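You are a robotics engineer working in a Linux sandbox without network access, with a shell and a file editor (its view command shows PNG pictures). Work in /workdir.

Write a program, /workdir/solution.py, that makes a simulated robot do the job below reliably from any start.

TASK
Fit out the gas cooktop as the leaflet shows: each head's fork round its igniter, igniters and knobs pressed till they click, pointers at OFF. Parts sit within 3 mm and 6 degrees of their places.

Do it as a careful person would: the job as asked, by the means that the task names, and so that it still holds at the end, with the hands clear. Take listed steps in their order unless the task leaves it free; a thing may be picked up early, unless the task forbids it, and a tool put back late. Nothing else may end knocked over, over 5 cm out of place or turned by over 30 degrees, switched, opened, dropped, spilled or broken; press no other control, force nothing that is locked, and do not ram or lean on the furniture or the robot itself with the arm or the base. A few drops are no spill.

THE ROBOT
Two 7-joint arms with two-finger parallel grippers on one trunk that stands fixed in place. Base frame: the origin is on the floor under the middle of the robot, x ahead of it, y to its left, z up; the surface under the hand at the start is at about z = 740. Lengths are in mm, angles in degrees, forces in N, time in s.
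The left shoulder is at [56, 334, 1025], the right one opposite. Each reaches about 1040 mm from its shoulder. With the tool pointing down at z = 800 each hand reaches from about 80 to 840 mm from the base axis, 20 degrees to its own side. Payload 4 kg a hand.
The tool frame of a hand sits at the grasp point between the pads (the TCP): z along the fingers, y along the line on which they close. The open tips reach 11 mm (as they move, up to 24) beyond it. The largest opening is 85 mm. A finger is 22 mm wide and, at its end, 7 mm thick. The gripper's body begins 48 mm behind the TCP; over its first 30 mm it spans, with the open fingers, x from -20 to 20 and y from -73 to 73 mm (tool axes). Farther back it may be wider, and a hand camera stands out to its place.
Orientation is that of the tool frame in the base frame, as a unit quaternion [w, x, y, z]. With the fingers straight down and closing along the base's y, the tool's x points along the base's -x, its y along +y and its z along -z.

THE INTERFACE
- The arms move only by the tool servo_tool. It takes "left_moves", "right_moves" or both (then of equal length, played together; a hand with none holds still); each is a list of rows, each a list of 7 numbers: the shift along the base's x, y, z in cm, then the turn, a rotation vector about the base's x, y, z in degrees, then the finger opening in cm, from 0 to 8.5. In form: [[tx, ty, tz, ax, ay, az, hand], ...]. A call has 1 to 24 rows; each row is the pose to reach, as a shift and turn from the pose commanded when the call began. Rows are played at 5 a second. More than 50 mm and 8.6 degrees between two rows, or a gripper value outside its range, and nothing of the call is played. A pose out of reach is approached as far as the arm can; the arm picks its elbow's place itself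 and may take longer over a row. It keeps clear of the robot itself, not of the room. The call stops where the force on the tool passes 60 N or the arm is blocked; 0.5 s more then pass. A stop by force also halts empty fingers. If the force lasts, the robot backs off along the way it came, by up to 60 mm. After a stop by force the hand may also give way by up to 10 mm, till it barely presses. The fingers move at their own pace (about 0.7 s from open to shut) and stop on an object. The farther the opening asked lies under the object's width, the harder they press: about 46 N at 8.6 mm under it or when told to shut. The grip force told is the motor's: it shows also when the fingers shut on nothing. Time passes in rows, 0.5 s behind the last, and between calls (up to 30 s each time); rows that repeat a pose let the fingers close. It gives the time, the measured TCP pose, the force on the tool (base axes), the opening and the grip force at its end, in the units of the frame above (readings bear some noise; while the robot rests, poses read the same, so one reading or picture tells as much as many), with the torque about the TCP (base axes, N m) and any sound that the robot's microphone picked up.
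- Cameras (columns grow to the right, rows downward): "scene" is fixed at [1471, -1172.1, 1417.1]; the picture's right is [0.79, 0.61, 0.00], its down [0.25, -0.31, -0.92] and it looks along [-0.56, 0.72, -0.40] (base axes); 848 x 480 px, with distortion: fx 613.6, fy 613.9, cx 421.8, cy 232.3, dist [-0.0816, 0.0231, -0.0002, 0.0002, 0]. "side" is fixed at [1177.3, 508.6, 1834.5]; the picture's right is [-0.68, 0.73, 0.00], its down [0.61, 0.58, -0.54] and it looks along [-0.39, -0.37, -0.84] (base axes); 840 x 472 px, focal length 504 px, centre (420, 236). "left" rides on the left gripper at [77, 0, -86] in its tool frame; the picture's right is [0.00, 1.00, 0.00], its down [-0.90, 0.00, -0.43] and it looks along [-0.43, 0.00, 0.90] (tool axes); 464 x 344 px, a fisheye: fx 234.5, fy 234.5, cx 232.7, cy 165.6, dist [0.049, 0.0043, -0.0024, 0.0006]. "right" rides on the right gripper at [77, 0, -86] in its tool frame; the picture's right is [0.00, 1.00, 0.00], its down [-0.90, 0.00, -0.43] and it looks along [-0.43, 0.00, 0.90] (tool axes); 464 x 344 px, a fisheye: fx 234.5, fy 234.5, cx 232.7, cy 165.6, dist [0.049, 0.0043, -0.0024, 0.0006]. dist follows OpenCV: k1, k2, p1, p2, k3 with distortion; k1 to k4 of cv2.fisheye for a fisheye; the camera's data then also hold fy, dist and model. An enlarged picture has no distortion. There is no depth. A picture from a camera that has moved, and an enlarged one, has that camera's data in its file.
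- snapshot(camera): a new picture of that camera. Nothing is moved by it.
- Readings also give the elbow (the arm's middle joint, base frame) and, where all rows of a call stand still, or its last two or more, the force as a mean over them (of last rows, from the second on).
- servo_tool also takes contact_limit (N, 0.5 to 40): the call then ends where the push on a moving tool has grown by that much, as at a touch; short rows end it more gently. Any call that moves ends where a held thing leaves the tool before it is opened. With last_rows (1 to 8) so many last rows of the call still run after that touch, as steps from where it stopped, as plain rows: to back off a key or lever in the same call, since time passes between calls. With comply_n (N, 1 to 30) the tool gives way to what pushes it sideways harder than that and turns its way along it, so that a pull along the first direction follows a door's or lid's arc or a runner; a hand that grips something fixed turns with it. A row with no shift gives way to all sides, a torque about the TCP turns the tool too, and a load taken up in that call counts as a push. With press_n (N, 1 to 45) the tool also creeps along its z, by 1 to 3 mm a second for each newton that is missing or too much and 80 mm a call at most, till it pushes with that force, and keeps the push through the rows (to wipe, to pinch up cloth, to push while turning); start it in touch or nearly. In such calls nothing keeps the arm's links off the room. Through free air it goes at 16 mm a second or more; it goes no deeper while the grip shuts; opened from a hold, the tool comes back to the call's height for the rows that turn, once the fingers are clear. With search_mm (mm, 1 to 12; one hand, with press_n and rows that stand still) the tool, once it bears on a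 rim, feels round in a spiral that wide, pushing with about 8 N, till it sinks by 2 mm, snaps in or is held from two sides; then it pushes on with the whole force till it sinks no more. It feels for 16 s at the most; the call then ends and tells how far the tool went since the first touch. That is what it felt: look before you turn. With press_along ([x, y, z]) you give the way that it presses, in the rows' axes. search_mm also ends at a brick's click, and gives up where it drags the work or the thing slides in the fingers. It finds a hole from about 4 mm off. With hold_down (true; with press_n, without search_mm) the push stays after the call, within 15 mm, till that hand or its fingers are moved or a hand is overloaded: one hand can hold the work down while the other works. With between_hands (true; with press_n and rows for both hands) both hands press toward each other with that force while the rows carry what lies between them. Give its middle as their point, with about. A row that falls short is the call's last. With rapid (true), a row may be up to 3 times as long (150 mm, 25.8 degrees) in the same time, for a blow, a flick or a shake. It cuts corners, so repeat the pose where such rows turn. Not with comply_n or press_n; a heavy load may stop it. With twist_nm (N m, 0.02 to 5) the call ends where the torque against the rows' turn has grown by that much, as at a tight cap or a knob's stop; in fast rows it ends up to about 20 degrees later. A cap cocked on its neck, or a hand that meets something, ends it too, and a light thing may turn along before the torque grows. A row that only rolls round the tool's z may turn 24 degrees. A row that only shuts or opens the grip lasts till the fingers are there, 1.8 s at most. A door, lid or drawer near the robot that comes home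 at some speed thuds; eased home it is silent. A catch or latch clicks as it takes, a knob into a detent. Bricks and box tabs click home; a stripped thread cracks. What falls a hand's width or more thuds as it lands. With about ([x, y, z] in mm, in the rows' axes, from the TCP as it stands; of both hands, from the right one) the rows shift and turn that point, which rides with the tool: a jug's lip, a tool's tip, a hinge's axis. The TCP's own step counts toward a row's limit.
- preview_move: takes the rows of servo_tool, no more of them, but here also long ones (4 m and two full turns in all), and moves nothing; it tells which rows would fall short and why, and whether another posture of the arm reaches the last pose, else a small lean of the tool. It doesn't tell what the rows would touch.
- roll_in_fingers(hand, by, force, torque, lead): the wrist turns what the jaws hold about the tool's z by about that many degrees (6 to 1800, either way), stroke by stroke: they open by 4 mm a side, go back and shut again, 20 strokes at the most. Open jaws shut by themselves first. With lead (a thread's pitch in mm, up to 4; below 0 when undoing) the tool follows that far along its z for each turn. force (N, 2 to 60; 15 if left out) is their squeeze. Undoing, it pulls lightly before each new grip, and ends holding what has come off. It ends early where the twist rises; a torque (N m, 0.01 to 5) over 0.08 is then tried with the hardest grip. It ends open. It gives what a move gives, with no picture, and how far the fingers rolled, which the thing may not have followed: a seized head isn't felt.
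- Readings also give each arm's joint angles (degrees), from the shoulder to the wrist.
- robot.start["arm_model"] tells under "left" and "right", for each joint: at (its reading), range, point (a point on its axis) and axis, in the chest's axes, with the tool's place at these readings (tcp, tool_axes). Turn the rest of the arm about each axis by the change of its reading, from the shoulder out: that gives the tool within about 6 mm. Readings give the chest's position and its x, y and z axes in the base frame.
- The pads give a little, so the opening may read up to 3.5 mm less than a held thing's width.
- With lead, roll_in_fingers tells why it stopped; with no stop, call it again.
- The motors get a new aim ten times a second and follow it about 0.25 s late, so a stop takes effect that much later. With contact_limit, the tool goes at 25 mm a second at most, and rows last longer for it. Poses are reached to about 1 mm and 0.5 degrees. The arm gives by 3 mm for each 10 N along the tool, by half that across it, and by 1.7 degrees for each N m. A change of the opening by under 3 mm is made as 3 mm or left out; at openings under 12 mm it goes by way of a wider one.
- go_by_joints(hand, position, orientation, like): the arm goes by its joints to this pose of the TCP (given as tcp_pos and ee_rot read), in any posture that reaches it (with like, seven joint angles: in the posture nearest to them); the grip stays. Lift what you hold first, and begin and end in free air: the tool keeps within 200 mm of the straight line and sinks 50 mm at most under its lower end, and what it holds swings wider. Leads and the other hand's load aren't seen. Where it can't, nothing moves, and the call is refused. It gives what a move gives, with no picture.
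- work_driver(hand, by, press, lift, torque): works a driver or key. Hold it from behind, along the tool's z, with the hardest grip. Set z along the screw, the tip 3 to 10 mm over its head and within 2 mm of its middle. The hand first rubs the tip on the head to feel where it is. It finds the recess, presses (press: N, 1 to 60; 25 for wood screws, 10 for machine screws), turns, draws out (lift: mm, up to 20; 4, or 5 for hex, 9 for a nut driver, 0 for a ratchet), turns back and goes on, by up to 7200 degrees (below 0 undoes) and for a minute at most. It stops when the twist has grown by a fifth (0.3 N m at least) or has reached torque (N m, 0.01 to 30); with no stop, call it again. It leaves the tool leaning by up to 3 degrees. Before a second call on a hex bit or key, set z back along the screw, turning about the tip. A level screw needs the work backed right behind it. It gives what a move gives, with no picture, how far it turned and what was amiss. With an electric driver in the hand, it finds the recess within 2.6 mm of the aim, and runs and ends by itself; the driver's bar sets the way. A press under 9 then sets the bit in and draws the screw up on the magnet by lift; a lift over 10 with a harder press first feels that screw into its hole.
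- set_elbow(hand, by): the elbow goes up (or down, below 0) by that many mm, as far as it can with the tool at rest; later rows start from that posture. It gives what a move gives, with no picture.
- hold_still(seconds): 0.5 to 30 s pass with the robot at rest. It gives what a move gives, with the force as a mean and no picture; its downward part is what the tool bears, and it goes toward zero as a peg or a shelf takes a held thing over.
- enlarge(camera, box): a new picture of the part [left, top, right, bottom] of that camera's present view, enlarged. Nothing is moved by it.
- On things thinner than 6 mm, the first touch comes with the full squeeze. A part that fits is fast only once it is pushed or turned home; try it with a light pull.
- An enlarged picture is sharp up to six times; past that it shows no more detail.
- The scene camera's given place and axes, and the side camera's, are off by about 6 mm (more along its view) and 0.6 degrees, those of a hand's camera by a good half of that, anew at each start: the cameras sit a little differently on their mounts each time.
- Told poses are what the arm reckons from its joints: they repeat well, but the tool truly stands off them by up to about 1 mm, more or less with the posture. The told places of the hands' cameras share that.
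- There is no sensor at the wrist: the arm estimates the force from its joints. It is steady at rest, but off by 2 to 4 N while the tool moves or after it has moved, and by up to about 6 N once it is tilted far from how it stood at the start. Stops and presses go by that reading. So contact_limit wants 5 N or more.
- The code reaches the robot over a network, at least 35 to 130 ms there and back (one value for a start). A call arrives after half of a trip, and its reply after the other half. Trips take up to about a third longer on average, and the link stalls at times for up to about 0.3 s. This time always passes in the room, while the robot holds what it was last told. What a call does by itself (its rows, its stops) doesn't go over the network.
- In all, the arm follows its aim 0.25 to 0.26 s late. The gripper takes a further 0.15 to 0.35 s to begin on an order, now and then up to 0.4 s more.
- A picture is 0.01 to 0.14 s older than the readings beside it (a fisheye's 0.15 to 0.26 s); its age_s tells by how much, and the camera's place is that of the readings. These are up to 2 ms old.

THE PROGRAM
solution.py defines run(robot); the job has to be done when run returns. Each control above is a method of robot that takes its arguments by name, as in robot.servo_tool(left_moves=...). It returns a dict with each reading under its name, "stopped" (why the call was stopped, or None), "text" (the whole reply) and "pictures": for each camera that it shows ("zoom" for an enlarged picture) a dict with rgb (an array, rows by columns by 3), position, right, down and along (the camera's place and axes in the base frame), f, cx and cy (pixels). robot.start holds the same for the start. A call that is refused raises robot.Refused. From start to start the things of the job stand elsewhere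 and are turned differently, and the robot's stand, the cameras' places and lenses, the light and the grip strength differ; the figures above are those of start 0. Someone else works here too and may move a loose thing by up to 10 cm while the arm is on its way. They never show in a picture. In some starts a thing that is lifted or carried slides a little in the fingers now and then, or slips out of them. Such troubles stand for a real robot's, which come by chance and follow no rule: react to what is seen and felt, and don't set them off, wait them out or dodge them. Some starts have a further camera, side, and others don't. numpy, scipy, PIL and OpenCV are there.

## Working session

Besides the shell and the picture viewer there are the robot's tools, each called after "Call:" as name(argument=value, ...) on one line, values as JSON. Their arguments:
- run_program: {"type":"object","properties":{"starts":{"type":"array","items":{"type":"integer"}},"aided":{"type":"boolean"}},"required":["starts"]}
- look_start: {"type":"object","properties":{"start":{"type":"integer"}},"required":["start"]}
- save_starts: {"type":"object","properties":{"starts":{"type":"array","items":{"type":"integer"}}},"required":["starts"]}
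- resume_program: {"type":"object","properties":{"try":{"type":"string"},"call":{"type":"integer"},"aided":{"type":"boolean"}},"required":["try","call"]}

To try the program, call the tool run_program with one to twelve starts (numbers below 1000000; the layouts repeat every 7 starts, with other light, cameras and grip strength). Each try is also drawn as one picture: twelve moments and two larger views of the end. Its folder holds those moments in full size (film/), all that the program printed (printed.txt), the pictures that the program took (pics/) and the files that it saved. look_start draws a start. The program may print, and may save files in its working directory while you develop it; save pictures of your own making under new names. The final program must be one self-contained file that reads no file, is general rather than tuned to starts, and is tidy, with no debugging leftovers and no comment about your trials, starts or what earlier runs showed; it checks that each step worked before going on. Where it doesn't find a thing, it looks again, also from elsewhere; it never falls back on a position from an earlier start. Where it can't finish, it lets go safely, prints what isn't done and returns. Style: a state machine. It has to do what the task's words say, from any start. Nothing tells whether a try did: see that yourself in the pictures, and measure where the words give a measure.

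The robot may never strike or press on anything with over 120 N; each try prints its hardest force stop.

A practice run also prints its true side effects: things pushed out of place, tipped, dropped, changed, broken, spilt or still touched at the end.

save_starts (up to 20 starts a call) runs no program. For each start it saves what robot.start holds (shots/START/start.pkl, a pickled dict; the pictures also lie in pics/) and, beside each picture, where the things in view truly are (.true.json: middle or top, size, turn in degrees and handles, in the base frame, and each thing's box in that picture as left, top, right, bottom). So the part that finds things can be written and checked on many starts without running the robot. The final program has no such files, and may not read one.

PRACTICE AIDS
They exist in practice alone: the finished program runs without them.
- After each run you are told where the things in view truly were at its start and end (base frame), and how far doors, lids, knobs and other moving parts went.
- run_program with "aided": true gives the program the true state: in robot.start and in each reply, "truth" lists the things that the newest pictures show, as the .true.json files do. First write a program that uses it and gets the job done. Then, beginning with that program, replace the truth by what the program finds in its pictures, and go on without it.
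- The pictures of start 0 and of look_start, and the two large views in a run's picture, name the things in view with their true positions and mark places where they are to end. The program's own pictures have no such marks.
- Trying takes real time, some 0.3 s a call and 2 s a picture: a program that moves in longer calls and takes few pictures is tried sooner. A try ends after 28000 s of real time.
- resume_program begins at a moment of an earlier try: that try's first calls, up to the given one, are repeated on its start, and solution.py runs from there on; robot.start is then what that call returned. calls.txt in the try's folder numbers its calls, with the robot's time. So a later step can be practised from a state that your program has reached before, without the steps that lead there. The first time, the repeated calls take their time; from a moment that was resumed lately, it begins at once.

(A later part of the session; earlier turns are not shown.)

```bash
cd /workdir && cat src/3*
```

```text
# ---------------------------------------------------------------- vision

def sample(image, pixels):
    """Bilinear samples at an array of pixels with two leading axes."""
    pixels = np.asarray(pixels, np.float32)
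    return cv2.remap(image, pixels[..., 0], pixels[..., 1], cv2.INTER_LINEAR, borderMode=cv2.BORDER_REPLICATE)


def edge_field(lab, soft):
    """Edge directions as doubled angles, so that polarity is lost; strong edges all count alike."""
    dx = cv2.Sobel(lab, cv2.CV_32F, 1, 0, scale=1 / 8)
    dy = cv2.Sobel(lab, cv2.CV_32F, 0, 1, scale=1 / 8)
    xx, yy, xy = (dx * dx).sum(2), (dy * dy).sum(2), (dx * dy).sum(2)
    return np.dstack([xx - yy, 2 * xy]) / (xx + yy + soft ** 2)[..., None]


def doubled(normals):
    return np.stack([normals[..., 0] ** 2 - normals[..., 1] ** 2, 2 * normals[..., 0] * normals[..., 1]], -1)


class View:
    """An enlarged picture (a pinhole image), the camera's pose and the hand that stands in its way."""

    def __init__(self, picture, camera, hand):
        self.rgb = np.asarray(picture['rgb'], np.float32) / 255
        self.lab = cv2.GaussianBlur(cv2.cvtColor(self.rgb, cv2.COLOR_RGB2Lab), (0, 0), 1.0)
        self.focal, self.centre = picture['f'], np.array([picture['cx'], picture['cy']]) - 0.5
        self.camera, self.eye, self.hand = camera, camera[:3, 3], hand

    def project(self, points):
        local = (points - self.eye) @ self.camera[:3, :3]
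        return local[..., :2] / np.maximum(local[..., 2:], 1e-3) * self.focal + self.centre

    def scale(self, points):
        """Pixels per mm at these points."""
        return self.focal / np.maximum((points - self.eye) @ self.camera[:3, 2], 1)

    def normals(self, points, directions):
        along = unit(self.project(points + directions * 0.1) - self.project(points))
        return np.stack([-along[..., 1], along[..., 0]], -1)

    def shows(self, points, others=(), margin=1.0):
        pixels = self.project(points)
        seen = ((pixels > 3) & (pixels < np.array(self.rgb.shape[1::-1]) - 4)).all(1)
        for thing in (self.hand, *others):
            if thing is not None and thing.shape is not TABLE and seen.any():
                seen[seen] = ~thing.hides(points[seen], self.eye, margin)
        return seen

    def edges(self, thing, others=()):
        """The edge points of a thing that this view shows, in the thing's frame."""
        edges = thing.shape.seen_from(apply(inverse(thing.pose), self.eye))
        return edges[self.shows(apply(thing.pose, edges[:, :3]), others)]

    def unexplained(self, things):
        """A mask of the picture that is 0 on what these things account for, and 1 elsewhere."""
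        mask = np.ones(self.rgb.shape[:2], np.float32)
        for thing in things:
            edges = self.edges(thing)
            if len(edges):
                ends = np.stack([apply(thing.pose, edges[:, :3] + edges[:, 3:6] * along) for along in (-2.2, 2.2)], 1)
                cv2.polylines(mask, np.int32(self.project(ends).round()), False, 0,
                              int(2 * np.median(self.scale(ends))) + 1)
                if isinstance(thing.shape, Part) and thing.shape.size < 50:
                    outline = cv2.convexHull(np.int32(self.project(apply(thing.pose, thing.shape.hull)).round()))
                    cv2.fillConvexPoly(mask, outline, 0)
        return mask

    @functools.lru_cache(8)
    def field(self, blur):
        return cv2.GaussianBlur(edge_field(self.lab, 1.5), (0, 0), blur)

    def find_edges(self, pixels, normals, window):
        """Offset along each normal to the likeliest edge within `window` pixels, and its strength."""
        reach = int(np.ceil(window.max() * 2)) + 2
        steps = np.arange(-reach, reach + 1) / 2
        line = pixels[:, None] + normals[:, None] * steps[:, None]
        along = normals[:, None, ::-1] * [1, -1]
        profile = sum(sample(self.lab, line + along * k) for k in (-1.5, 0, 1.5)) / 3
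        slope = np.linalg.norm(profile[:, 2:] - profile[:, :-2], axis=2)
        before, peak, after, steps = slope[:, :-2], slope[:, 1:-1], slope[:, 2:], steps[2:-2]
        score = peak / (peak + 2) * np.exp(-(steps / window[:, None]) ** 2)
        score[(peak < before) | (peak < after) | (np.abs(steps) > window[:, None])] = 0
        best = np.arange(len(pixels)), score.argmax(1)
        bend = np.minimum(before[best] - 2 * peak[best] + after[best], -1e-6)
        offset = steps[best[1]] + np.clip((before[best] - after[best]) / bend / 4, -0.25, 0.25)
        return offset, peak[best] * (score[best] > 0)

    def colour(self, thing):
        """Median brightness and saturation on top of a part, or None if that is out of sight."""
        radius, z = thing.shape.probe
        angles = np.radians(np.arange(0, 360, 90 if thing.shape is GRATE else 30))
        points = apply(thing.pose, np.c_[radius * np.cos(angles), radius * np.sin(angles), z + 0 * angles])
        points = points[self.shows(points)]
        if not len(points):
            return None
        rgb = np.median(sample(self.rgb, self.project(points)[None])[0], axis=0)
        return rgb.max(), 1 - rgb.min() / max(rgb.max(), 0.15)


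def measure(thing, views, others, window):
    """For each edge point in view: where it is, how a shift moves it across the edge in the picture,
    how far off the edge was found (mm), the edge's strength and the size of a pixel (mm)."""
    rows = [np.zeros((0, 9))]
    for view in views:
        edges = view.edges(thing, others)
        if len(edges):
            points = apply(thing.pose, edges[:, :3])
            normals = view.normals(points, edges[:, 3:6] @ thing.pose[:3, :3].T)
            pixels, scale = view.project(points), view.scale(points)
            offset, strength = view.find_edges(pixels, normals, np.maximum(window * scale, 2))
            moves = [((view.project(points + axis * 0.1) - pixels) * normals).sum(1) * 10 for axis in np.eye(3)]
            rows.append(np.c_[points, np.transpose(moves / scale), offset / scale, strength, 1 / scale])
    return np.vstack(rows)


def fit(thing, views, sigma, others=(), axes=None, windows=(1.6, 1.0, 0.6)):
    """Pull a thing's edges onto those in the pictures and return the share of them that match.

    sigma: how well its pose is known along and about `axes` (its own place with base axes by default)."""
    axes = frame(thing.pose[:3, 3]) if axes is None else axes
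    start, change = inverse(axes) @ thing.pose, np.zeros(6)
    for window in windows:
        rows = measure(thing, views, others, window)
        if len(rows) < 8:
            return 0.0
        moves, (offset, strength, pixel) = rows[:, 3:6] @ axes[:3, :3], rows[:, 6:].T
        slopes = np.c_[moves, np.radians(np.cross(apply(inverse(axes), rows[:, :3]), moves))]
        noise = np.hypot(0.08, 0.35 * pixel)
        trust = (strength / (strength + 1.5)) ** 2 * min(1, 25 / len(rows)) / noise ** 2
        prior, step = np.asarray(sigma, float) ** -2, np.zeros(6)
        for _ in range(5):
            weight = trust / (1 + ((offset - slopes @ step) / np.maximum(window / 3, noise)) ** 2)
            normal = slopes.T @ (slopes * weight[:, None]) + np.diag(prior)
            step = np.linalg.solve(normal, slopes.T @ (weight * offset) - prior * change)
        change = change + step
        thing.pose = axes @ frame(change[:3], change[3:]) @ start
    return np.mean((strength > 0.8) & (np.abs(offset - slopes @ step) < np.hypot(0.3, 0.8 * pixel)))


def choose(thing, views, poses, blur, others=()):
    """Put the thing at that one of the poses where its edges run best along those in the pictures."""
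    poses, score = np.array(poses), 0
    for view in views:
        edges = view.edges(thing, others)
        edges = edges[::1 + len(edges) // 250]
        if len(edges):
            points = apply(poses, edges[:, :3])
            normals = view.normals(points, edges[:, 3:6] @ np.swapaxes(poses[:, :3, :3], 1, 2))
            width = blur * np.median(view.scale(points[0]))
            field = view.field(round(max(width, 0.5), 1))
            score = score + (sample(field, view.project(points)) * doubled(normals)).sum((1, 2))
    if np.any(score):
        moved = ((poses - thing.pose)[:, :3, 3] ** 2).sum(1)
        thing.pose = poses[np.argmax(score * (1 - 0.1 * np.sqrt(moved / max(moved.max(), 1))))]


def choose_sheet(thing, views, poses, others):
    """Put a sheet at that one of the poses where its edges best part white paper from the brown table."""
    poses, edges, score = np.array(poses), thing.shape.edges, 0
    for view in views:
        brown = np.clip(4 - 5 * view.rgb.min(2) / np.maximum(view.rgb.max(2), 0.1), 0, 1)
        inside, outside = (apply(poses, edges[:, :3] + edges[:, 6:9] * out) for out in (-5, 5))
        seen = view.shows(outside.reshape(-1, 3), others, 4).reshape(len(poses), -1)
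        score = score + (seen * (sample(brown, view.project(outside)) - sample(brown, view.project(inside)))).sum(1)
    thing.pose = poses[np.argmax(score)]


def spread(reach, step):
    return np.arange(-round(reach / step), round(reach / step) + 1) * step


def around(pose, reach, step, turn=0, turn_step=1):
    """Poses on a level grid about a pose."""
    turned = [pose @ level(0, 0, 0, yaw) for yaw in spread(turn, turn_step)]
    shifts = np.zeros((len(spread(reach, step)) ** 2, 1, 4, 4))
    shifts[:, 0, :2, 3] = list(itertools.product(spread(reach, step), repeat=2))
    return (np.array(turned) + shifts).reshape(-1, 4, 4)


class Plan:
    """The edges that some views show of a level rectangle, looked at from straight above,
    less those of the known things."""

    def __init__(self, views, low, high, step, known=()):
        self.views, self.masks, self.step, self.layers = views, [view.unexplained(known) for view in views], step, {}
        self.grid = np.dstack(np.meshgrid(np.arange(low[0], high[0], step), np.arange(low[1], high[1], step)))

    def layer(self, z):
        if z not in self.layers:
            points = np.dstack([self.grid, np.full(self.grid.shape[:2], z)])
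            field, total = 0, 1e-12
            for view, mask in zip(self.views, self.masks):
                coarse = points[::4, ::4]
                seen = view.shows(coarse.reshape(-1, 3)).reshape(coarse.shape[:2]).astype(np.float32)
                seen = cv2.resize(seen, points.shape[1::-1]) > 0.99
                weight = seen * unit(view.eye - points)[..., 2] ** 8
                shrink = self.step * np.median(view.scale(coarse))
                lab = cv2.GaussianBlur(view.lab, (0, 0), shrink / 2) if shrink > 2 else view.lab
                pixels = view.project(points)
                field = field + edge_field(sample(lab, pixels), 2.5) * (weight * sample(mask, pixels))[..., None]
                total = total + weight
            self.layers[z] = (field / total[..., None]).astype(np.float32)
        return self.layers[z]

    def matches(self, shape, z, yaws, count):
        """The best `count` places for a shape that stands at height z, as (score, pose)."""
        edges = shape.edges[shape.edges[:, 9] > 0]
        half = int(np.hypot(*edges[:, :2].T).max() / self.step) + 2
        scores = []
        for yaw in yaws:
            turn, score = level(0, 0, 0, yaw), 0
            for height in np.unique(edges[:, 2]):
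                rows = edges[edges[:, 2] == height]
                cells = np.round(apply(turn, rows[:, :3])[:, :2] / self.step).astype(int) + half
                kernel = np.zeros((2 * half + 1, 2 * half + 1, 2), np.float32)
                np.add.at(kernel, (cells[:, 1], cells[:, 0]), -doubled(apply(turn, rows[:, 3:6])))
                layer = self.layer(round(z + height))
                for k in range(2):
                    score = score + cv2.filter2D(layer[..., k], -1, kernel[..., k], borderType=cv2.BORDER_CONSTANT)
            scores.append(score / len(edges))
        best, which, found = np.max(scores, 0), np.argmax(scores, 0), []
        for _ in range(count):
            row, column = np.unravel_index(best.argmax(), best.shape)
            found.append((best[row, column], level(*self.grid[row, column], z, yaws[which[row, column]])))
            cv2.circle(best, (int(column), int(row)), max(half // 2, 6), -1, -1)
        return found



def attitudes(shape):
    """The ways a part may lie, as poses with its middle at the origin."""
    step, most, spins = (7, 28, np.arange(0, 90, 3)) if shape is GRATE else (10, 180, [0])
    return [level(0, 0, 0, toward) @ frame(turn=(0, lean, 0)) @ level(0, 0, -shape.height / 2, spin - toward)
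            for lean in np.arange(0, most + 1, step) for spin in spins
            for toward in np.linspace(0, 360, max(round(360 * np.sin(np.radians(lean)) / step), 1), endpoint=False)]


def likelihood(pose):
    """Parts seldom turn right over, and from below they look much like a part of their top."""
    return 1 - 0.2 * np.clip(lean_of(pose) / 45 - 2, 0, 1)


def find_anyhow(shape, views, centre, reach, heights, step, known):
    """Scores and poses, the best first, of a part in any attitude with its middle within `reach` of centre (x, y).

    The edges that it would show in each attitude are slid over plans of the views at each of the heights."""
    count, spectra = fft.next_fast_len(int(2 * (reach + shape.size + 8) / step)), []
    for view in views:
        plan = Plan([view], centre - count * step / 2, centre + (count - 1) * step / 2, step, known)
        spectra.append(fft.fft2([cv2.GaussianBlur(plan.layer(z), (0, 0), 0.8) @ np.complex64([1, 1j])
                                 for z in heights]))
    inside, found = np.abs(plan.grid - centre).max(2) <= reach, []
    for attitude in attitudes(shape):
        total, length = 0, 0
        for view, spectrum in zip(views, spectra):
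            eye = view.eye - [*centre, np.mean(heights)]
            edges = shape.seen_from(apply(inverse(attitude), eye))
            ends = [apply(attitude, edges[:, :3] + edges[:, 3:6] * along) for along in (0, 0.1)]
            points, ahead = [eye[:2] + (end - eye)[:, :2] * eye[2] / (eye[2] - end[:, 2:]) for end in ends]
            cells, kernel = np.round(points / step).astype(int), np.zeros((count, count), np.complex64)
            kernel[cells[:, 1], cells[:, 0]] = -doubled(unit(ahead - points)) @ [1, 1j]
            total, length = total + spectrum * fft.fft2(kernel).conj(), length + np.count_nonzero(kernel)
        for score, z in zip(fft.ifft2(total).real * inside / np.sqrt(length), heights):
            cell = np.unravel_index(score.argmax(), score.shape)
            found.append((score[cell] * likelihood(attitude), shifted(attitude, (*plan.grid[cell], z))))
    return sorted(found, key=lambda item: -item[0])[:600]


def could_rest(thing, others, slack):
    """Whether a part is within `slack` of resting on the other things, and not inside them."""
    points = apply(thing.pose, thing.shape.hull)
    lifted = points + [0, 0, slack]
    return (not any(other.hides(lifted, lifted + 0.01, -slack / 2).any() for other in others)
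            and any(other.hides(points, points - [0, 0, slack], 2).any() for other in others))


def best_few(shape, found, others, count, distance, angle):
    """The first of the scored poses in which a part could rest, and that differ by some distance or angle."""
    few = []
    for score, pose in found:
        if len(few) < count and all(
                np.linalg.norm((shape.middle(pose) - shape.middle(other)) * [1, 1, 0.4]) > distance
                or pose[:3, 2] @ other[:3, 2] < np.cos(np.radians(angle)) for _, other in few):
            few += [(score, pose)] if could_rest(Thing(shape, pose), others, 8) else []
    return few


def agreement(thing, views, others):
    """How well and how plentifully the pictures bear out a thing's edges."""
    offset, strength, pixel = measure(thing, views, others, 0.8)[:, 6:].T
    matches = np.count_nonzero((strength > 0.8) & (np.abs(offset) < np.hypot(0.3, 0.8 * pixel)))
    return matches ** 4 / max(len(offset), 1) ** 3 * likelihood(thing.pose)


def settle(thing, views, others):
    """Fit a part in all six ways from a rough pose with any spin; returns the share of edges that match."""
    def refit(*windows):
        return fit(thing, views, (3, 3, 5, 7, 7, 7), others, frame(thing.shape.middle(thing.pose)), windows)

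    refit(2.5, 1.6, 1.0)
    if thing.shape.symmetry > 5 and thing.shape is not GRATE:
        spun = [Thing(thing.shape, thing.pose @ level(0, 0, 0, spin)) for spin in range(0, thing.shape.symmetry, 30)]
        for trial in spun:
            choose(trial, views, around(trial.pose, 0, 1, 16, 2), 0.5, others)
        thing.pose = max(spun, key=lambda trial: (could_rest(trial, others, 4), agreement(trial, views, others))).pose
    return refit(1.4, 0.9, 0.6)
```

```bash
cd /workdir && cat src/4* src/5*
```

```text
# ---------------------------------------------------------------- arms

MOUNT = frame((77, 0, -85.5), (0, -25.5, 0)) @ level(0, 0, 0, 90)     # the hand camera in the tool frame
UPPER_ARM, FOREARM, WRIST = 421.0, 314.5, 309.5
LINK = 60.0         # the radius kept clear round the upper arm and the forearm
READY_JOINTS = [-3, 18, 15, 83, -8, 70, 18]     # at the home pose, with the elbow a little inboard
ROWS_PER_CALL = 24
DOWN = [0, 0, -1]


def leg(start, end, step):
    """Rows from one pose to another that begin and end gently, `step` mm apart at the most."""
    length = max(np.linalg.norm(end[:3, 3] - start[:3, 3]) / step, np.linalg.norm(turn_between(start, end)) / 7.5)
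    count = max(int(np.ceil(1.5 * length)), 1)
    return [blend(start, end, part * part * (3 - 2 * part)) for part in np.arange(1, count + 1) / count]


class Arm:
    """One arm with its gripper and its camera."""

    def __init__(self, robot, name, obstacles):
        self.robot, self.name, self.side, self.obstacles = robot, name, 1 if name == 'left' else -1, obstacles
        self.chest, self.lens = frame(robot.start['chest position']), robot.start['pictures'][name]
        self.model = {key: np.array(value) for key, value in robot.start['arm_model'][name].items()}
        self.shoulder = apply(self.chest, (58, self.side * 335, 0))
        self.mount, self.opening, self.clicked, self.snags = MOUNT, 85.0, False, []
        self.read(robot.start)
        self.first_pose = self.pose

    def read(self, reply):
        w, x, y, z = reply[self.name + '_ee_rot']
        self.pose = frame(reply[self.name + '_tcp_pos'], Rotation.from_quat([x, y, z, w]).as_rotvec(degrees=True))
        self.joints = np.array(reply[self.name + '_joint angles'])
        self.width = reply[self.name + '_gripper_width']
        self.squeeze = reply[self.name + '_grip_force']
        self.stopped = reply.get('stopped')
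        self.clicked |= any(sound in str(reply.get('heard')) for sound in ('snap', 'click'))

    def room(self, elbows, wrists):
        """How far the links keep clear of the obstacles, for stacks of elbow and wrist positions."""
        shares = np.linspace(0.2, 1, 5)[:, None, None]
        points = np.vstack([self.shoulder + (elbows - self.shoulder) * shares, elbows + (wrists - elbows) * shares])
        gaps = [thing.shape.gap(apply(inverse(thing.pose), points.reshape(-1, 3) - [0, 0, LINK]))
                for thing in self.obstacles if thing.pose is not None]
        return np.reshape(gaps, (-1, len(elbows))).min(0) - LINK

    def strain(self, poses):
        """How awkward each of a stack of tool poses is; infinite where the arm should not go.

        Poses like one at which something went wrong (a snag) count as more awkward."""
        line, heading = poses[:, :3, 3] - WRIST * poses[:, :3, 2] - self.shoulder, heading_of(poses)
        reach, along = np.linalg.norm(line, axis=1), unit(line)
        inward, swivel = unit(np.cross([0, 0, -self.side], along)), np.radians(8 + 0.18 * self.side * heading)[:, None]
        lift = np.cos(swivel) * np.cross(inward, along) * self.side + np.sin(swivel) * inward
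        ahead = (UPPER_ARM ** 2 - FOREARM ** 2 + reach ** 2) / (2 * reach)
        elbow = along * ahead[:, None] + lift * np.sqrt(np.maximum(UPPER_ARM ** 2 - ahead ** 2, 0))[:, None]
        bend = np.degrees(np.arccos(np.clip((unit(line - elbow) * poses[:, :3, 2]).sum(1), -1, 1)))
        twist = np.abs(wrap(heading - np.degrees(np.arctan2(line[:, 1], line[:, 0]))))
        room = self.room(self.shoulder + elbow, self.shoulder + line)
        excess = [(reach - 680) / 30, (reach - 710) / 5, (32 - bend) / 12, (17 - bend) / 6, twist / 70,
                  (twist - 110) / 15, (30 - room) / 15, (-self.side * poses[:, 1, 3] - 130) / 40]
        cost = (np.maximum(excess, 0) ** 2).sum(0)
        for snag in self.snags:
            parallel = (poses[:, :3, :3] * snag[:3, :3]).sum((1, 2)) > 2.9
            cost += 5 * parallel * (np.linalg.norm(poses[:, :2, 3] - snag[:2, 3], axis=1) < 30)
        return np.where((reach < 725) & (reach > 300) & (bend < 112) & (twist < 158) & (room > 0), cost, np.inf)

    def chain(self, joints):
        """At some joint angles: the tool's pose, a point on each joint's axis, and these axes."""
        pose, points, axes = self.chest, [], []
        for point, axis, turn in zip(self.model['point'], self.model['axis'], joints - self.model['at']):
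            points, axes = points + [apply(pose, point)], axes + [pose[:3, :3] @ axis]
            pose = pose @ frame(point, axis * turn) @ frame(-point)
        return pose @ inverse(self.chest) @ self.first_pose, np.array(points), np.array(axes)

    def can_follow(self, poses):
        """Rehearse a way, turning the joints as little as possible like the robot does.

        True if they stay within their ranges and the links keep clear, or no less so than now."""
        rows = [row for a, b in zip([self.pose, *poses], poses) for row in leg(a, b, 45)]
        joints, links = [self.joints], []
        for row in rows + rows[-1:] * 3:
            tool, points, axes = self.chain(joints[-1])
            slopes = np.c_[np.cross(axes, tool[:3, 3] - points) / 1000, axes]
            miss = np.r_[(row - tool)[:3, 3] / 1000, np.radians(turn_between(tool, row))]
            turn = slopes @ np.linalg.solve(slopes.T @ slopes + 1e-4 * np.eye(6), miss)
            joints, links = joints + [joints[-1] + np.degrees(turn)], links + [points[[3, 5]]]
        room, (low, high) = self.room(*np.swapaxes(links, 0, 1)), self.model['range'].T
        return (alike(tool, rows[-1], 5, 3) and room.min() > min(room[0] - 3, 0)
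                and (np.min(joints, 0) > low - 3).all() and (np.max(joints, 0) < high + 3).all())

    def servo(self, poses, **options):
        """Play poses as rows; False if the robot stopped on the way."""
        origin = self.pose
        for first in range(0, len(poses), ROWS_PER_CALL):
            batch = poses[first:first + ROWS_PER_CALL]
            rows = [np.r_[(pose - origin)[:3, 3] / 10, turn_between(origin, pose), self.opening / 10].tolist()
                    for pose in batch]
            self.read(self.robot.servo_tool(**{self.name + '_moves': rows}, **options))
            if self.stopped:
                return False
            origin = batch[-1]
        return True

    def follow(self, poses, step=45.0):
        """Straight legs through the poses, then a short rest; True if the hand arrived."""
        rows, last = [], self.pose
        for pose in poses:
            more = leg(last, pose, step)
            if rows and len(rows) + len(more) + 3 > ROWS_PER_CALL:
                if not self.servo(rows):
                    return False
                rows = []
            rows, last = rows + more, pose
        return self.servo(rows + [last] * 3) and alike(self.pose, last, 6, 4)

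    def lower(self, pose, heights):
        """Come down over a pose in steps, each of which takes out the error of the one before."""
        return all(self.follow([raised(pose, height)], 25) for height in heights)

    def feel(self, pose, step, limit=8):
        """Go slowly to a pose, or as far as a touch; True if it got there."""
        count = int(np.ceil(np.linalg.norm((pose - self.pose)[:3, 3]) / step))
        rows = [blend(self.pose, pose, part) for part in np.arange(1, count + 1) / count]
        return self.servo(rows + [pose], contact_limit=limit)

    def grip(self, opening):
        self.opening = min(opening, 85.0)
        self.servo([self.pose])

    def press(self, force):
        """Push straight down, giving way to the sides, and ease off again."""
        self.servo([self.pose] * 8, press_n=force, press_along=DOWN, comply_n=2)
        self.ease_off()

    def probe(self):
        """Feel round for the way in, from a rim."""
        self.servo([self.pose] * 3, press_n=10, press_along=DOWN, search_mm=4)
        self.ease_off()

    def ease_off(self):
        if not self.stopped:
            self.servo([self.pose] * 5, press_n=3, press_along=DOWN, comply_n=2)

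    def stroke(self, shift):
        """Draw the finger tips sideways over what they touch, pressing on it lightly."""
        self.servo(leg(self.pose, shifted(self.pose, shift), 4) + [shifted(self.pose, shift)] * 3,
                   press_n=6, press_along=DOWN)

    def unfold(self, pose):
        """Go by the joints into the working posture, with the camera in front; True if that was reached.

        The upper arm is stood upright first, so that the elbow does not swing out to the side."""
        self.follow([raised(self.pose, max(pose[2, 3] + 20 - self.pose[2, 3], 0))])
        erect, turned = tool_pose(self.shoulder + [FOREARM, 0, UPPER_ARM - WRIST], 0, 0), float(self.joints[0])
        for goal, joints in ((erect, [turned, 0, turned, 90, 0, 90, 0]), (pose, READY_JOINTS)):
            x, y, z, w = Rotation.from_matrix(goal[:3, :3]).as_quat().tolist()
            self.read(self.robot.go_by_joints(hand=self.name, position=goal[:3, 3].tolist(),
                                              orientation=[w, x, y, z], like=joints))
            if self.stopped:
                return False
        self.read(self.robot.hold_still(seconds=0.5))
        return alike(self.pose, pose, 6, 4)

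    def picture(self, box):
        picture = self.robot.enlarge(camera=self.name, box=[int(edge) for edge in box])['pictures']['zoom']
        axes = np.transpose([picture['right'], picture['down'], picture['along']])
        told = frame(picture['position'], Rotation.from_matrix(axes).as_rotvec(degrees=True))
        self.pose = told @ inverse(MOUNT)
        return View(picture, self.pose @ self.mount, Thing(hand_shape(self.width), self.pose))

    def look(self, centre, radius):
        """A list with an enlarged picture of a ball in space; empty if its middle is out of view."""
        local = apply(inverse(self.pose @ self.mount), centre)
        angle, focal = np.arccos(unit(local)[2]), self.lens['f']
        pixel = [self.lens['cx'], self.lens['cy']] + unit(local[:2]) * focal * angle * (1 + 0.05 * angle ** 2)
        half = max(1.1 * focal * np.arcsin(min(radius / np.linalg.norm(local), 0.55)), 36)
        size = self.lens['rgb'].shape[1::-1]
        if (pixel < 0).any() or (pixel > size).any():
            return []
        return [self.picture([*np.maximum(pixel - half, 0), *np.minimum(pixel + half, size)])]

    def calibrate(self):
        """Find where the camera really sits from the open pads in its picture."""
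        self.mount = MOUNT
        views = [self.picture(box) for box in ([90, 180, 210, 300], [255, 180, 375, 300])]
        pads = views[0].hand
        for view in views:
            view.hand = None
        choose(pads, views, [pads.pose @ frame(d) for d in itertools.product(spread(12, 2), repeat=3)], 1.2)
        fit(pads, views, (4, 4, 4, 0.01, 0.01, 0.01), axes=pads.pose, windows=(2, 1.2))
        quality = fit(pads, views, (4, 4, 4, 0.35, 0.35, 0.35), axes=pads.pose, windows=(0.8, 0.5))
        self.mount = inverse(pads.pose) @ views[0].camera
        return quality > 0.7


# ---------------------------------------------------------------- planning

TILTS = np.arange(0, 36, 5)
LOOK = 70.0         # how far over a part the hand looks at it
TIPS = 5.0          # the opening at which the two finger tips are used as one


def tool_costs(arms, tools, cloud, things):
    """What it costs each arm to come straight down to each of a stack of tool poses: [arm, pose]."""
    slope, tilt = np.degrees(np.arcsin(np.abs(tools[:, 2, 1]).clip(0, 1))), tilt_of(tools)
    costs = np.full((len(arms), len(tools)), np.inf)
    sound = (slope < 26) & (tilt > -37) & (tilt < 83)
    if sound.any():
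        tools, high = tools[sound], raised(tools[sound], LOOK)
        tilting = [eased(high, part) for part in np.linspace(0, 1, 6)]
        strains = np.array([(arm.strain(tools) + np.max([arm.strain(p) for p in tilting], 0)) / 2 for arm in arms])
        for batch in np.array_split(np.flatnonzero(np.isfinite(strains).any(0)), 1 + len(tools) // 500):
            clouds = apply(tools[batch], cloud)
            over = clouds[..., 2] - clouds[..., 2].min(1, keepdims=True)
            clouds[..., 2] -= np.minimum(0.3 * over, 8) + 0.5
            gap = clearance(clouds, things)
            strains[:, batch] += np.where(gap > 1, np.maximum(10 - gap, 0) ** 2 / 16, np.inf)
        costs[:, sound] = strains + (slope[sound] / 8) ** 2 + ((tilt[sound] - tilt_of(tilting[-1])) / 25) ** 2
    return costs


class Grasps:
    """The ways to take a standing part, as tool poses in its frame: [turn about its axis, grip and tilt]."""

    def __init__(self, shape):
        self.cloud = hand_cloud(shape.width)
        corner = frame((11, 0, -tip_reach(shape.width)))
        ways = [level(x, 0, shape.low, heading) @ tool_pose((0.18 * tilt - 11, 0, 0), 0, tilt) @ corner
                for x, heading in shape.grips for tilt in TILTS]
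        self.poses = np.array([[level(0, 0, 0, turn * 360 / shape.turns) @ way for way in ways]
                               for turn in range(shape.turns)])
        own = clearance(apply(self.poses.reshape(-1, 4, 4), self.cloud) - [0, 0, 4], [Thing(shape, np.eye(4))])
        tilts = np.tile(((TILTS - 12) / 16) ** 2, len(shape.grips))
        self.own = np.where(own.reshape(shape.turns, -1) > 1.2, tilts, np.inf)

    def costs(self, arms, pose, things):
        """The cost of each grasp of the part at this pose among these things: [arm, turn, way]."""
        costs = tool_costs(arms, (pose @ self.poses).reshape(-1, 4, 4), self.cloud, things)
        return costs.reshape(len(arms), *self.own.shape) + self.own / 2


def pairings(pick, place):
    """The best grasp for both ends of a move, for each turn of the part at its end: costs and indices."""
    total = np.array([pick + np.roll(place, -turn, axis=1) for turn in range(pick.shape[1])])
    total = total.reshape(len(total), -1)
    return total.min(1), np.transpose(np.unravel_index(total.argmin(1), pick.shape))


def turning(arm, start, end):
    """Two ways for the hand from one pose to another, tilted as usual on the way and never turning round the back:
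    the direct one, and one that keeps farther from the robot."""
    ends = np.array([start, end])
    first, last = [[] if alike(pose, eased(pose), 1, 5) else [eased(pose)] for pose in ends]
    bearings = np.degrees(np.arctan2(*(ends[:, :3, 3] - arm.shoulder).T[1::-1]))
    headings = bearings + wrap(heading_of(ends) - bearings)
    middle = tool_pose(ends[:, :3, 3].mean(0), headings.mean(), tilt_of(eased(ends)).mean())
    direct = [middle] if np.ptp(headings) > 150 else []
    return [[start, *first, *by, *last, end] for by in (direct, [shifted(middle, (80, 0, 0))])]


def can_visit(arm, *tools):
    """Whether an arm can come down to these tool poses, one after another."""
    way = [arm.pose]
    for tool in tools:
        way += [*turning(arm, way[-1], raised(tool, LOOK))[0], tool, raised(tool, LOOK)]
    return arm.can_follow(way)


def plan_righting(part, arms, things, spots):
    """How to stand a fallen part up on one of the spots, or else lay it so that this can be done next.

    Returns the cost, the arm, the grasp and the pose in which the part is let go; None if there is no way."""
    shape, lean, cloud = part.shape, lean_of(part.pose), hand_cloud(part.shape.width)
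    slope = part.pose[2 if 3 < lean < 170 else 1]
    downhill = np.degrees(np.arctan2(-slope[1], -slope[0]))
    grasps = np.array([level(0, 0, z, downhill + turn) @ tool_pose((0, 0, 0), 0, tilt)
                       @ frame((across, 0, depth - tip_reach(shape.width)))
                       for turn in (0, 180) for z in shape.bands for tilt in range(-180, 180, 10)
                       for across, depth in ((0, 8), (0, 4), (-7, 3.5), (7, 3.5))])
    spins = [level(0, 0, 0, spin) for spin in (spread(24, 8) if 25 < lean < 155 else range(0, 360, 20))]

    def costs(poses, wanted, spin=np.eye(4)):
        """[pose, arm, grasp] for poses that differ only in their place and their turn about the vertical."""
        tools = poses[0] @ spin @ grasps
        wanted = wanted & (np.abs(tilt_of(tools) - 23) < 60)
        wanted[wanted] = clearance(apply(tools[wanted], cloud), [Thing(shape, poses[0])]) > 1.2
        result = np.full((len(poses), len(arms), len(grasps)), np.inf)
        for row, pose in zip(result, poses):
            row[:, wanted] = tool_costs(arms, pose @ spin @ grasps[wanted], cloud, things)
        return result

    def set_down(end_lean):
        attitude = frame(turn=(0, end_lean, 0)) @ level(0, 0, 0, -downhill)
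        attitude = shifted(attitude, -np.r_[shape.middle(attitude)[:2], apply(attitude, shape.hull)[:, 2].min()])
        return [spot @ level(0, 0, 0, yaw) @ attitude for spot in spots for yaw in range(0, 360, 30)]

    def standing(wanted):
        return np.vstack([costs(set_down(end_lean), wanted) + end_lean / 12 for end_lean in leans])

    def first_possible(total, ends):
        """The cheapest choice that stands a rehearsal."""
        while np.isfinite(total.min()):
            end, arm, grasp = np.unravel_index(total.argmin(), total.shape)
            spin = spins[picks[:, arm, grasp].argmin()]
            tools = part.pose @ spin @ grasps[grasp], ends[end] @ grasps[grasp]
            if can_visit(arms[arm], *tools):
                return total.min(), arms[arm], spin @ grasps[grasp], ends[end] @ inverse(spin)
            parallel = (grasps[:, :3, :3] * grasps[grasp, :3, :3]).sum((1, 2)) > 2.99
            total[end if can_visit(arms[arm], tools[0]) else slice(None), arm, parallel] = np.inf

    leans, every = shape.leans if lean > 25 else [0], np.ones(len(grasps), bool)
    picks = np.vstack([costs([part.pose], every, spin) for spin in spins])
    pick = picks.min(0)
    plan = first_possible(pick + standing(np.isfinite(pick).any(0)),
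                          [pose for end_lean in leans for pose in set_down(end_lean)])
    if plan or lean < 25 or not np.isfinite(pick.min()):
        return plan
    ends = set_down(90)
    lying = costs(ends, every)
    onward = (lying + standing(np.isfinite(lying).any((0, 1))).min(0)).min((1, 2))
    onward[[apart(end, part.pose) < 30 and end[:3, 2] @ part.pose[:3, 2] > 0.9 for end in ends]] = np.inf
    return first_possible(pick + lying + onward[:, None, None], ends)


def plan_drag(part, arms, things):
    """How to draw a part that can't be taken toward more room: the cost, the arm, its pose and its stroke."""
    hull, middle, axis = apply(part.pose, part.shape.hull), part.shape.middle(part.pose), part.pose[:3, 2]
    shifts = strokes = np.array([level(0, 0, 0, yaw)[:3, 0] * 30 for yaw in range(0, 360, 30)])
    if part.shape is IGNITER and lean_of(part.pose) > 45:
        along = unit(axis * [1, 1, 0])
        steps, axes = np.array([*itertools.product((-35, 0, 35), (-6, 0, 6))]), [along, np.cross(along, DOWN)]
        shifts, strokes = steps @ axes, steps * [1, 2] @ axes       # what rolls goes half as far as the tips
    solid = [thing for thing in things if thing.shape is not TABLE]
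    room = [clearance(hull + [0, 0, 3] + shifts[:, None] * share, solid).clip(-30, 25) for share in (0, 0.5, 1)]
    gain = np.where(room[1] > np.minimum(room[0], 1) - 1.5, room[2] - room[0], -np.inf)
    stroke, tops = strokes[gain.argmax()], hull[hull[:, 2] > hull[:, 2].max() - 1]
    tops = tops[::1 + len(tops) // 12]
    tops = tops + 3 * unit((middle - tops) * [1, 1, 0])
    ways = [(0, -8), (0, 0), (0, 8), (15, 10), (30, 10)]
    tools = np.array([tool_pose(top, heading, tilt) @ frame((across, 0, -tip_reach(TIPS)))
                      for top in tops for heading in range(-105, 106, 15) for tilt, across in ways])
    costs = sum(tool_costs(arms, shifted(tools, stroke * share), hand_cloud(TIPS - PLAY), things) for share in (0, 1))
    costs = costs + tilt_of(tools) / 5
    arm, tool = np.unravel_index(costs.argmin(), costs.shape)
    return costs.min() if gain.max() > 1 else np.inf, arms[arm], tools[tool], stroke


def plan_views(spot, distance, count, arms, things):
    """An arm, and tool poses from which its camera sees a spot from different sides, with little in the way."""
    ring = spot + np.array([level(0, 0, 0, yaw)[:3, 0] * distance / 12 for yaw in range(0, 360, 45)])
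    aims = [MOUNT @ frame(turn=(up, 0, 0)) @ frame(turn=(0, aside, 0)) @ frame((0, 0, distance))
            for up in (10, 22) for aside in (-18, 0, 18)]
    turned = [(tool_pose(spot, heading, tilt), aim) for heading in range(-75, 76, 25) for tilt in (0, 12, 24, 35)
              for aim in aims]
    tools = np.array([pose @ frame(-aim[:3, 3]) for pose, aim in turned])
    eyes = (tools @ MOUNT)[:, :3, 3]
    hidden = [np.any([thing.hides(ring, eye, 0) for thing in things], 0).mean() for eye in eyes]
    sides = unit(eyes - spot)
    costs = tool_costs(arms, raised(tools, -15), hand_cloud(85 - PLAY), things)
    plans = []
    for arm, cost in zip(arms, costs + 12 * np.array(hidden) + 4 * (1 - sides[:, 2])):
        total, poses = 0, []
        for _ in range(count):
            total, best = total + min(cost.min(), 99), cost.argmin()
            poses += [tools[best]] if np.isfinite(cost[best]) else []
            cost = np.where(sides @ sides[best] > np.cos(0.38), np.inf, cost)
        plans.append((total, arm, poses))
    return min(plans, key=lambda plan: plan[0])[1:]


def route(arm, end, cloud, things):
    """The lowest way for an arm to a tool pose that keeps the cloud clear: up, across and down; None if none."""
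    def clear(a, b):
        count = 2 + int(max(np.linalg.norm((b - a)[:3, 3]) / 10, np.linalg.norm(turn_between(a, b)) / 4))
        poses = np.array([blend(a, b, part) for part in np.linspace(0, 1, count)])
        return clearance(apply(poses, cloud) - [0, 0, 14], things).min() > 10

    def at(pose, height):
        return raised(pose, max(height - pose[2, 3], 0))

    lowest = min(arm.pose[2, 3], end[2, 3])
    for height, turns in itertools.product(lowest + np.arange(0, 345, 15), turning(arm, arm.pose, end)):
        corners = [at(corner, height) for corner in turns]
        if all(clear(a, b) for a, b in zip(corners, corners[1:])):
            stops = [arm.pose, *corners, end]
            way = [b for a, b in zip(stops, stops[1:]) if not np.allclose(a, b)] or [end]
            if arm.can_follow(way):
                return way
```

```bash
cd /workdir && sed -n 1,330p src/6*
```

```text
# ---------------------------------------------------------------- the job

WIDE = [92, 0, 372, 280]
RELAY_SPOTS = [(-55, -62, 0), (-120, -70, 0), (20, -130, 0), (150, 10, 0), (-180, -70, 0),     # in the cooktop's frame
               *itertools.product((-440, -330, 330, 440), (-120, -40, 60), [-PLATE])]
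SEARCH_SPOTS = np.array([*itertools.product((510.0, 690, 870, 330), range(-540, 541, 180))])
MOST_TRIES = 12
MOST_REFUSALS = 10


class Seat:
    """Where a part belongs, in the cooktop's frame.

    entry: how far over that pose the part begins to engage; under: the seat of the part that carries it."""

    def __init__(self, name, shape, pose, entry, under=None, clicks=False):
        self.name, self.shape, self.pose, self.entry, self.under = name, shape, pose, entry, under
        self.clicks, self.part = clicks, None


def leaflet_steps():
    """The seats, step by step as the leaflet orders them."""
    igniters, heads, caps, knobs, grates = {}, {}, {}, {}, {}
    for (size, (x, y, r)), spindle in zip(BURNERS.items(), SPINDLES):
        igniters[size] = Seat(size + ' igniter', IGNITER, level(x, y + r + 12, 1.5), 8, clicks=True)
        heads[size] = Seat(size + ' head', HEADS[size], level(x, y, 8), 27)
        caps[size] = Seat(size + ' cap', CAPS[size], level(x, y, 15), 5, heads[size])
        knobs[size] = Seat(size + ' knob', KNOB, level(*spindle, 5.5), 13, clicks=True)
        grates[size] = Seat(size + ' grate', GRATE, level(x, y, 0), 5)
    x, y, _ = BURNERS['large']
    flame_ring = Seat('flame ring', FLAME_RING, level(x, y, 14.3), 5, heads['large'])
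    caps['large'] = Seat('large cap', CAPS['large'], level(x, y, 23.2), 5, flame_ring)
    wok_ring = Seat('wok ring', WOK_RING, level(x, y, 45.7), 6.3, grates['large'])
    return [list(step) for step in (igniters.values(), heads.values(), [flame_ring], caps.values(),
                                    knobs.values(), grates.values(), [wok_ring])]


class Move:
    """One part's way into a seat: by which arm and grasp, and turned by how much from the seat's pose.

    A move with a stroke has no seat: the finger tips only draw the part aside."""

    def __init__(self, cost, part, seat, arm, grasp, turn=0, stroke=None):
        self.cost, self.part, self.seat, self.arm, self.grasp, self.turn = cost, part, seat, arm, grasp, turn
        self.origin, self.held, self.pushes, self.stroke = part.pose, inverse(grasp), [25, 35, 45], stroke


class Job:
    """The state machine: each state is a method that returns the next one."""

    def __init__(self, robot):
        self.cooktop, self.leaflet, self.rack = Thing(COOKTOP, None), Thing(LEAFLET, None), Thing(RACK, None)
        self.arms = [Arm(robot, name, [Thing(POSTS, frame()), self.leaflet]) for name in ('left', 'right')]
        self.robot, self.steps = robot, leaflet_steps()
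        self.seats = [seat for step in self.steps for seat in step]
        self.parts = [Thing(seat.shape, None) for seat in self.seats]
        self.tries = {part: 0 for part in self.parts}
        self.grasps = {shape: Grasps(shape) for shape in {seat.shape for seat in self.seats}}
        self.table, self.move = Thing(TABLE, level(0, 0, 740)), None
        self.unsearched = {part: list(SEARCH_SPOTS) for part in self.parts}

    def run(self):
        state, refusals = self.set_up, 0
        while state:
            try:
                state = state()
            except self.robot.Refused as refusal:
                refusals += 1
                if state == self.finish or refusals > MOST_REFUSALS:
                    print('The robot refused to go on:', refusal)
                    state = self.report
                elif self.move and self.holding():
                    state = self.put_back
                else:
                    state = self.hunt if self.leaflet.pose is not None else self.finish

    # ------------------------------------------------------------ what is known

    def things(self, without=None):
        everything = [self.table, self.cooktop, self.leaflet, self.rack, *self.parts]
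        return [thing for thing in everything if thing.pose is not None and thing is not without]

    def near(self, thing, reach=200):
        return [other for other in self.things(thing)
                if other.shape in (TABLE, COOKTOP, LEAFLET) or apart(other.pose, thing.pose) < reach]

    def over_table(self, height):
        return self.table.pose[2, 3] + height

    def ground(self, point):
        """The point on the plate or on the table that is under another."""
        inside = np.abs(apply(inverse(self.cooktop.pose), (*point[:2], 0))[:2]).max() < 200
        return np.r_[point[:2], self.over_table(PLATE * inside)]

    def rested(self, part):
        """A part as the planning takes it: not sunk into the plate or the table by an error of sight."""
        lowest = apply(part.pose, part.shape.hull)[:, 2].min()
        surface = self.over_table(PLATE * (lowest > self.over_table(PLATE - 5)))
        return Thing(part.shape, raised(part.pose, max(surface - lowest, 0)))

    def forget(self, part):
        """Give up a part's place; it is to be searched for from there outward."""
        last = part.shape.middle(part.pose)[:2]
        spots = sorted(SEARCH_SPOTS, key=lambda spot: np.linalg.norm(spot - last))
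        part.pose, self.unsearched[part] = None, [last, *spots]

    def seated(self):
        return [seat.part for seat in self.seats if seat.part]

    def loose(self):
        return [part for part in self.parts if part not in self.seated()]

    def place(self, seat, turn=0):
        origin = frame(seat.pose[:3, 3])
        return upright(self.cooktop.pose @ origin) @ inverse(origin) @ seat.pose @ level(0, 0, 0, turn)

    def goal(self):
        """The tool pose that puts the held part into its seat, leaning toward the middle of what carries it."""
        move = self.move
        place = self.place(move.seat, move.turn)
        if move.seat.under:
            place[:2, 3] += 0.65 * (move.seat.under.part.pose - place)[:2, 3]
        return place @ inverse(move.held)

    # ------------------------------------------------------------ moving

    def home(self, arm):
        return tool_pose((540, arm.side * 430, self.over_table(320)), 0, 10)

    def park(self, arm):
        """Send an arm home, and restore its posture if that has drifted."""
        if not self.go(arm, self.home(arm)) or np.abs(arm.joints - READY_JOINTS).max() > 15:
            arm.unfold(self.home(arm))

    def travel(self, arm, pose, load=None):
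        """Take the hand to a pose over everything in the way, once the other hand has made room."""
        other = self.arms[arm is self.arms[0]]
        if other.pose[1, 3] * other.side < 400 or other.pose[2, 3] < self.over_table(280):
            self.park(other)
        return self.go(arm, pose, load)

    def go(self, arm, pose, load=None):
        cloud = hand_cloud(max(arm.width, arm.opening) - PLAY)
        if load:
            cloud = np.vstack([cloud, apply(self.move.held, load.shape.cloud(8))])
        for _ in range(2):
            way = route(arm, pose, cloud, self.things(load))
            if way and arm.follow(way, 35 if load else 48):
                return True
            if load and not self.holding():
                return False
            if not way:
                break
        arm.snags.append(pose)
        return False

    def holding(self):
        arm = self.move.arm
        return arm.opening == 0 and abs(arm.width - self.move.part.shape.width) < 4

    # ------------------------------------------------------------ seeing

    def close_up(self, arm, thing):
        return arm.look(thing.shape.middle(thing.pose), max(thing.shape.size + 10, 22))

    def look_round(self, spot, radius, distance, count):
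        """The arm that looked, and its pictures of a ball in space from several sides."""
        (arm, poses), views = plan_views(spot, distance, count, self.arms, self.things()), []
        arm.opening = 85.0
        for pose in poses:
            self.travel(arm, pose)
            views += arm.look(spot, radius)
        return arm, views

    def sight(self, thing, views, reach, turn):
        """Refit a thing that is known within `reach` mm and `turn` degrees.

        Returns how well it matches, or 0 if it is not there."""
        before, others = thing.pose, self.near(thing)
        turn = turn if thing.shape.symmetry > 5 else 0
        choose(thing, views, around(thing.pose, reach, 1), 0.6, others)
        choose(thing, views, around(thing.pose, 0, 1, turn, 1), 0.4, others)
        quality = fit(thing, views, (2, 2, 1, 0.01, 0.01, 3 if turn else 0.01), others)
        colours = [colour for colour in (view.colour(thing) for view in views) if colour]
        dark = colours and np.mean(colours, 0)[0] < 0.55
        if quality > 0.55 and (dark or thing.shape.colour != 'dark'):
            return quality
        thing.pose = before
        return 0

    def recognise(self, arm, thing):
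        """Whether a thing is at about its pose, and fits there better than the others of its kind."""
        shape, pose = thing.shape, thing.pose
        views, turn = self.close_up(arm, thing), 4 if shape in (GRATE, RACK) else shape.symmetry / 2
        quality = self.sight(thing, views, 4, turn)
        return (quality > (0.75 if shape is RACK else 0)
                and all(self.sight(Thing(rival, pose), views, 7, 180) < quality for rival in rivals(shape)))

    def inspect(self, part, spot):
        """Look closely for a part that lies anyhow at a spot; True if it is there."""
        shape, others = part.shape, self.things(part)
        _, views = self.look_round(spot, shape.size + 28, max(190, 2.2 * shape.size), 3)
        if len(views) < 2:
            return False
        found = find_anyhow(shape, views, spot[:2], 22, spot[2] + spread(24, 6), 2 if shape is GRATE else 0.8, others)
        trials = [Thing(shape, pose) for _, pose in best_few(shape, found, others, 20, 3, 12)]
        trials = [trial for trial in trials if settle(trial, views, others) > 0.62 and could_rest(trial, others, 4)]
        if not trials:
            return False
        best = max(trials, key=lambda trial: agreement(trial, views, others))
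        bar = agreement(best, views, others)
        for rival in [Thing(rival, best.pose) for rival in rivals(shape)]:
            settle(rival, views, others)
            if agreement(rival, views, others) > bar:
                return False
        if bar > 30:
            part.pose = best.pose
        return bar > 30

    def see_held(self):
        """Refit the part between the pads, where it may have slid; True if it is there."""
        move, arm, part = self.move, self.move.arm, self.move.part
        part.pose = arm.pose @ move.held
        if not self.holding():
            return False
        views = self.close_up(arm, part)
        part.pose = arm.pose @ move.held
        pads = level(*apply(arm.pose, (0, 0, tip_reach(arm.width) - 8)), heading_of(arm.pose))
        slides = [pads @ frame((x, 0, z)) @ inverse(pads) for x in spread(3, 0.5) for z in spread(8, 1)]
        choose(part, views, np.array(slides) @ part.pose, 0.25)
        if part.shape.symmetry == 360:
            choose(part, views, around(part.pose, 0, 1, 12, 1), 0.3)
        quality = fit(part, views, (1, 0.4, 1.5, 1, 2, 2), axes=pads, windows=(0.9, 0.6))
        move.held = inverse(arm.pose) @ part.pose
        return quality > 0.45

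    def see_seat(self, arm, seat):
        """Refit the cooktop from what lies round a seat, and the part that carries the seat."""
        spot, before = self.place(seat)[:3, 3], self.cooktop.pose
        views = arm.look(spot, 130) + (arm.look(spot, seat.shape.size + 22) if seat.shape.size < 50 else [])
        others = self.things(self.cooktop)
        choose(self.cooktop, views, around(before, 3, 0.75), 0.5, others)
        if fit(self.cooktop, views, (1.5, 1.5, 1.5, 0.1, 0.1, 0.3), others, frame(spot)) < 0.45:
            self.cooktop.pose = before
            return False
        for part in self.seated():
            part.pose = self.cooktop.pose @ inverse(before) @ part.pose
        base = seat.under and seat.under.part
        return not base or fit(base, views, (1, 1, 0.5, 0.1, 0.1, 1), self.things(base)) > 0.4

    def verify(self, arm, view):
        """Refit the loose parts that a wide view shows, and forget those that are not where they were."""
        for part in self.loose():
            if part.pose is not None and self.in_plain_view(view, part):
                if not self.sight(part, [view], 2, 2) and not self.sight(part, self.close_up(arm, part), 4, 6):
                    self.forget(part)

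    def scan(self, arm):
        """Look for the things whose place is not known among those that stand on the table in view."""
        view, z = arm.picture(WIDE), self.over_table(0)
        self.verify(arm, view)
        reach = 0.85 * (view.eye[2] - z)
        centre = view.eye + view.camera[:3, 2] * (z - view.eye[2]) / view.camera[2, 2]
        plan = Plan([view], centre[:2] - reach, centre[:2] + reach, 1.5)
        for shape in (GRATE, WOK_RING, RACK, *HEADS.values(), FLAME_RING, *CAPS.values(), KNOB, IGNITER):
            lost = [thing for thing in [*self.parts, self.rack] if thing.shape is shape and thing.pose is None]
            for pose in self.candidates(plan, shape, z, len(lost) + 3) if lost else []:
                thing = Thing(shape, pose)
                if lost and self.is_free(thing) and self.recognise(arm, thing):
                    lost.pop().pose = thing.pose

    def candidates(self, plan, shape, z, count):
        yaws = np.arange(0, shape.symmetry, 3) if shape in (GRATE, RACK) else [90]
        poses = [pose for score, pose in plan.matches(shape, z, yaws, count) if score > 0.45]
        if shape is IGNITER and self.rack.pose is not None:
            poses = [self.rack.pose @ level(x, 0, 6.5) for x in (-45, 0, 45)] + poses
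        return poses

    def in_plain_view(self, view, thing):
        points = apply(thing.pose, thing.shape.edges[:, :3])
        steep = unit(view.eye - thing.pose[:3, 3])[2] > 0.8
        return steep and view.shows(points, self.near(thing)).mean() > 0.8

    def is_free(self, thing):
        """Whether a thing could stand there, beside those that are known."""
        cloud = apply(thing.pose, np.vstack([thing.shape.cloud(8), [0, 0, 0]])) + [0, 0, 4]
        others = [other for other in self.near(thing, 260) if other not in (self.leaflet, self.table)]
        return (clearance(cloud[None], others)[0] > -3.5
                and all(apart(other.pose, thing.pose) > 15 for other in others if other is not self.rack))

    # ------------------------------------------------------------ choosing

    def free_spots(self, part):
        """The relay spots with room for a part, as seats, the nearest first."""
        spots = [Seat('relay', part.shape, level(*position), 0) for position in RELAY_SPOTS]
        footprints = apply(np.array([self.place(spot) for spot in spots]), part.shape.cloud(8)) + [0, 0, 3]
        spots = [spot for spot, room in zip(spots, clearance(footprints, self.things(part))) if room > 8]
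        return sorted(spots, key=lambda spot: apart(self.place(spot), part.pose))

    def is_covered(self, part):
        """Whether a part lies so far under the plate's edge that it can't be lifted."""
        return clearance(apply(part.pose, part.shape.hull)[None] + [0, 0, 5], [self.cooktop])[0] < -4

    def best_move(self, part, seat):
        """The cheapest move that brings a part into a seat, if need be by way of a relay spot."""
        grasps, others = self.grasps[part.shape], self.things(part)
        turns = np.arange(part.shape.turns) * 360 / part.shape.turns
        pick = grasps.costs(self.arms, self.rested(part).pose, self.near(part, 400))
        if lean_of(part.pose) > 25 or self.is_covered(part):
            pick += np.inf
        place = grasps.costs(self.arms, self.place(seat), others)

        def move(cost, to, turn, index):
            return Move(cost, part, to, self.arms[index[0]], grasps.poses[index[1], index[2]], turn)

        costs, indices = pairings(pick, place)
        costs = np.where(turns % part.shape.symmetry == 0, costs + np.abs(wrap(turns)) * 1e-4, np.inf)
        moves = [move(costs.min(), seat, turns[costs.argmin()], indices[costs.argmin()])]
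        for spot in self.free_spots(part)[:8] if costs.min() > 4 and np.isfinite(pick.min()) else []:
            if apart(self.place(spot), part.pose) > 20:
                there = grasps.costs(self.arms, self.place(spot), others)
                (first, indices), (second, _) = pairings(pick, there), pairings(there, place)
                fits = (turns[:, None] + turns) % part.shape.symmetry == 0
                total = first + np.where(fits, second, np.inf).min(1) + 4
                moves.append(move(total.min(), spot, turns[total.argmin()], indices[total.argmin()]))
        return min(moves, key=lambda move: move.cost)

    def rescue(self, part):
        """A move for a part that can't go to a seat from where it lies: to a free spot, or else just aside."""
        others, spots = self.things(part), [self.place(spot) for spot in self.free_spots(part)[:7]]
```

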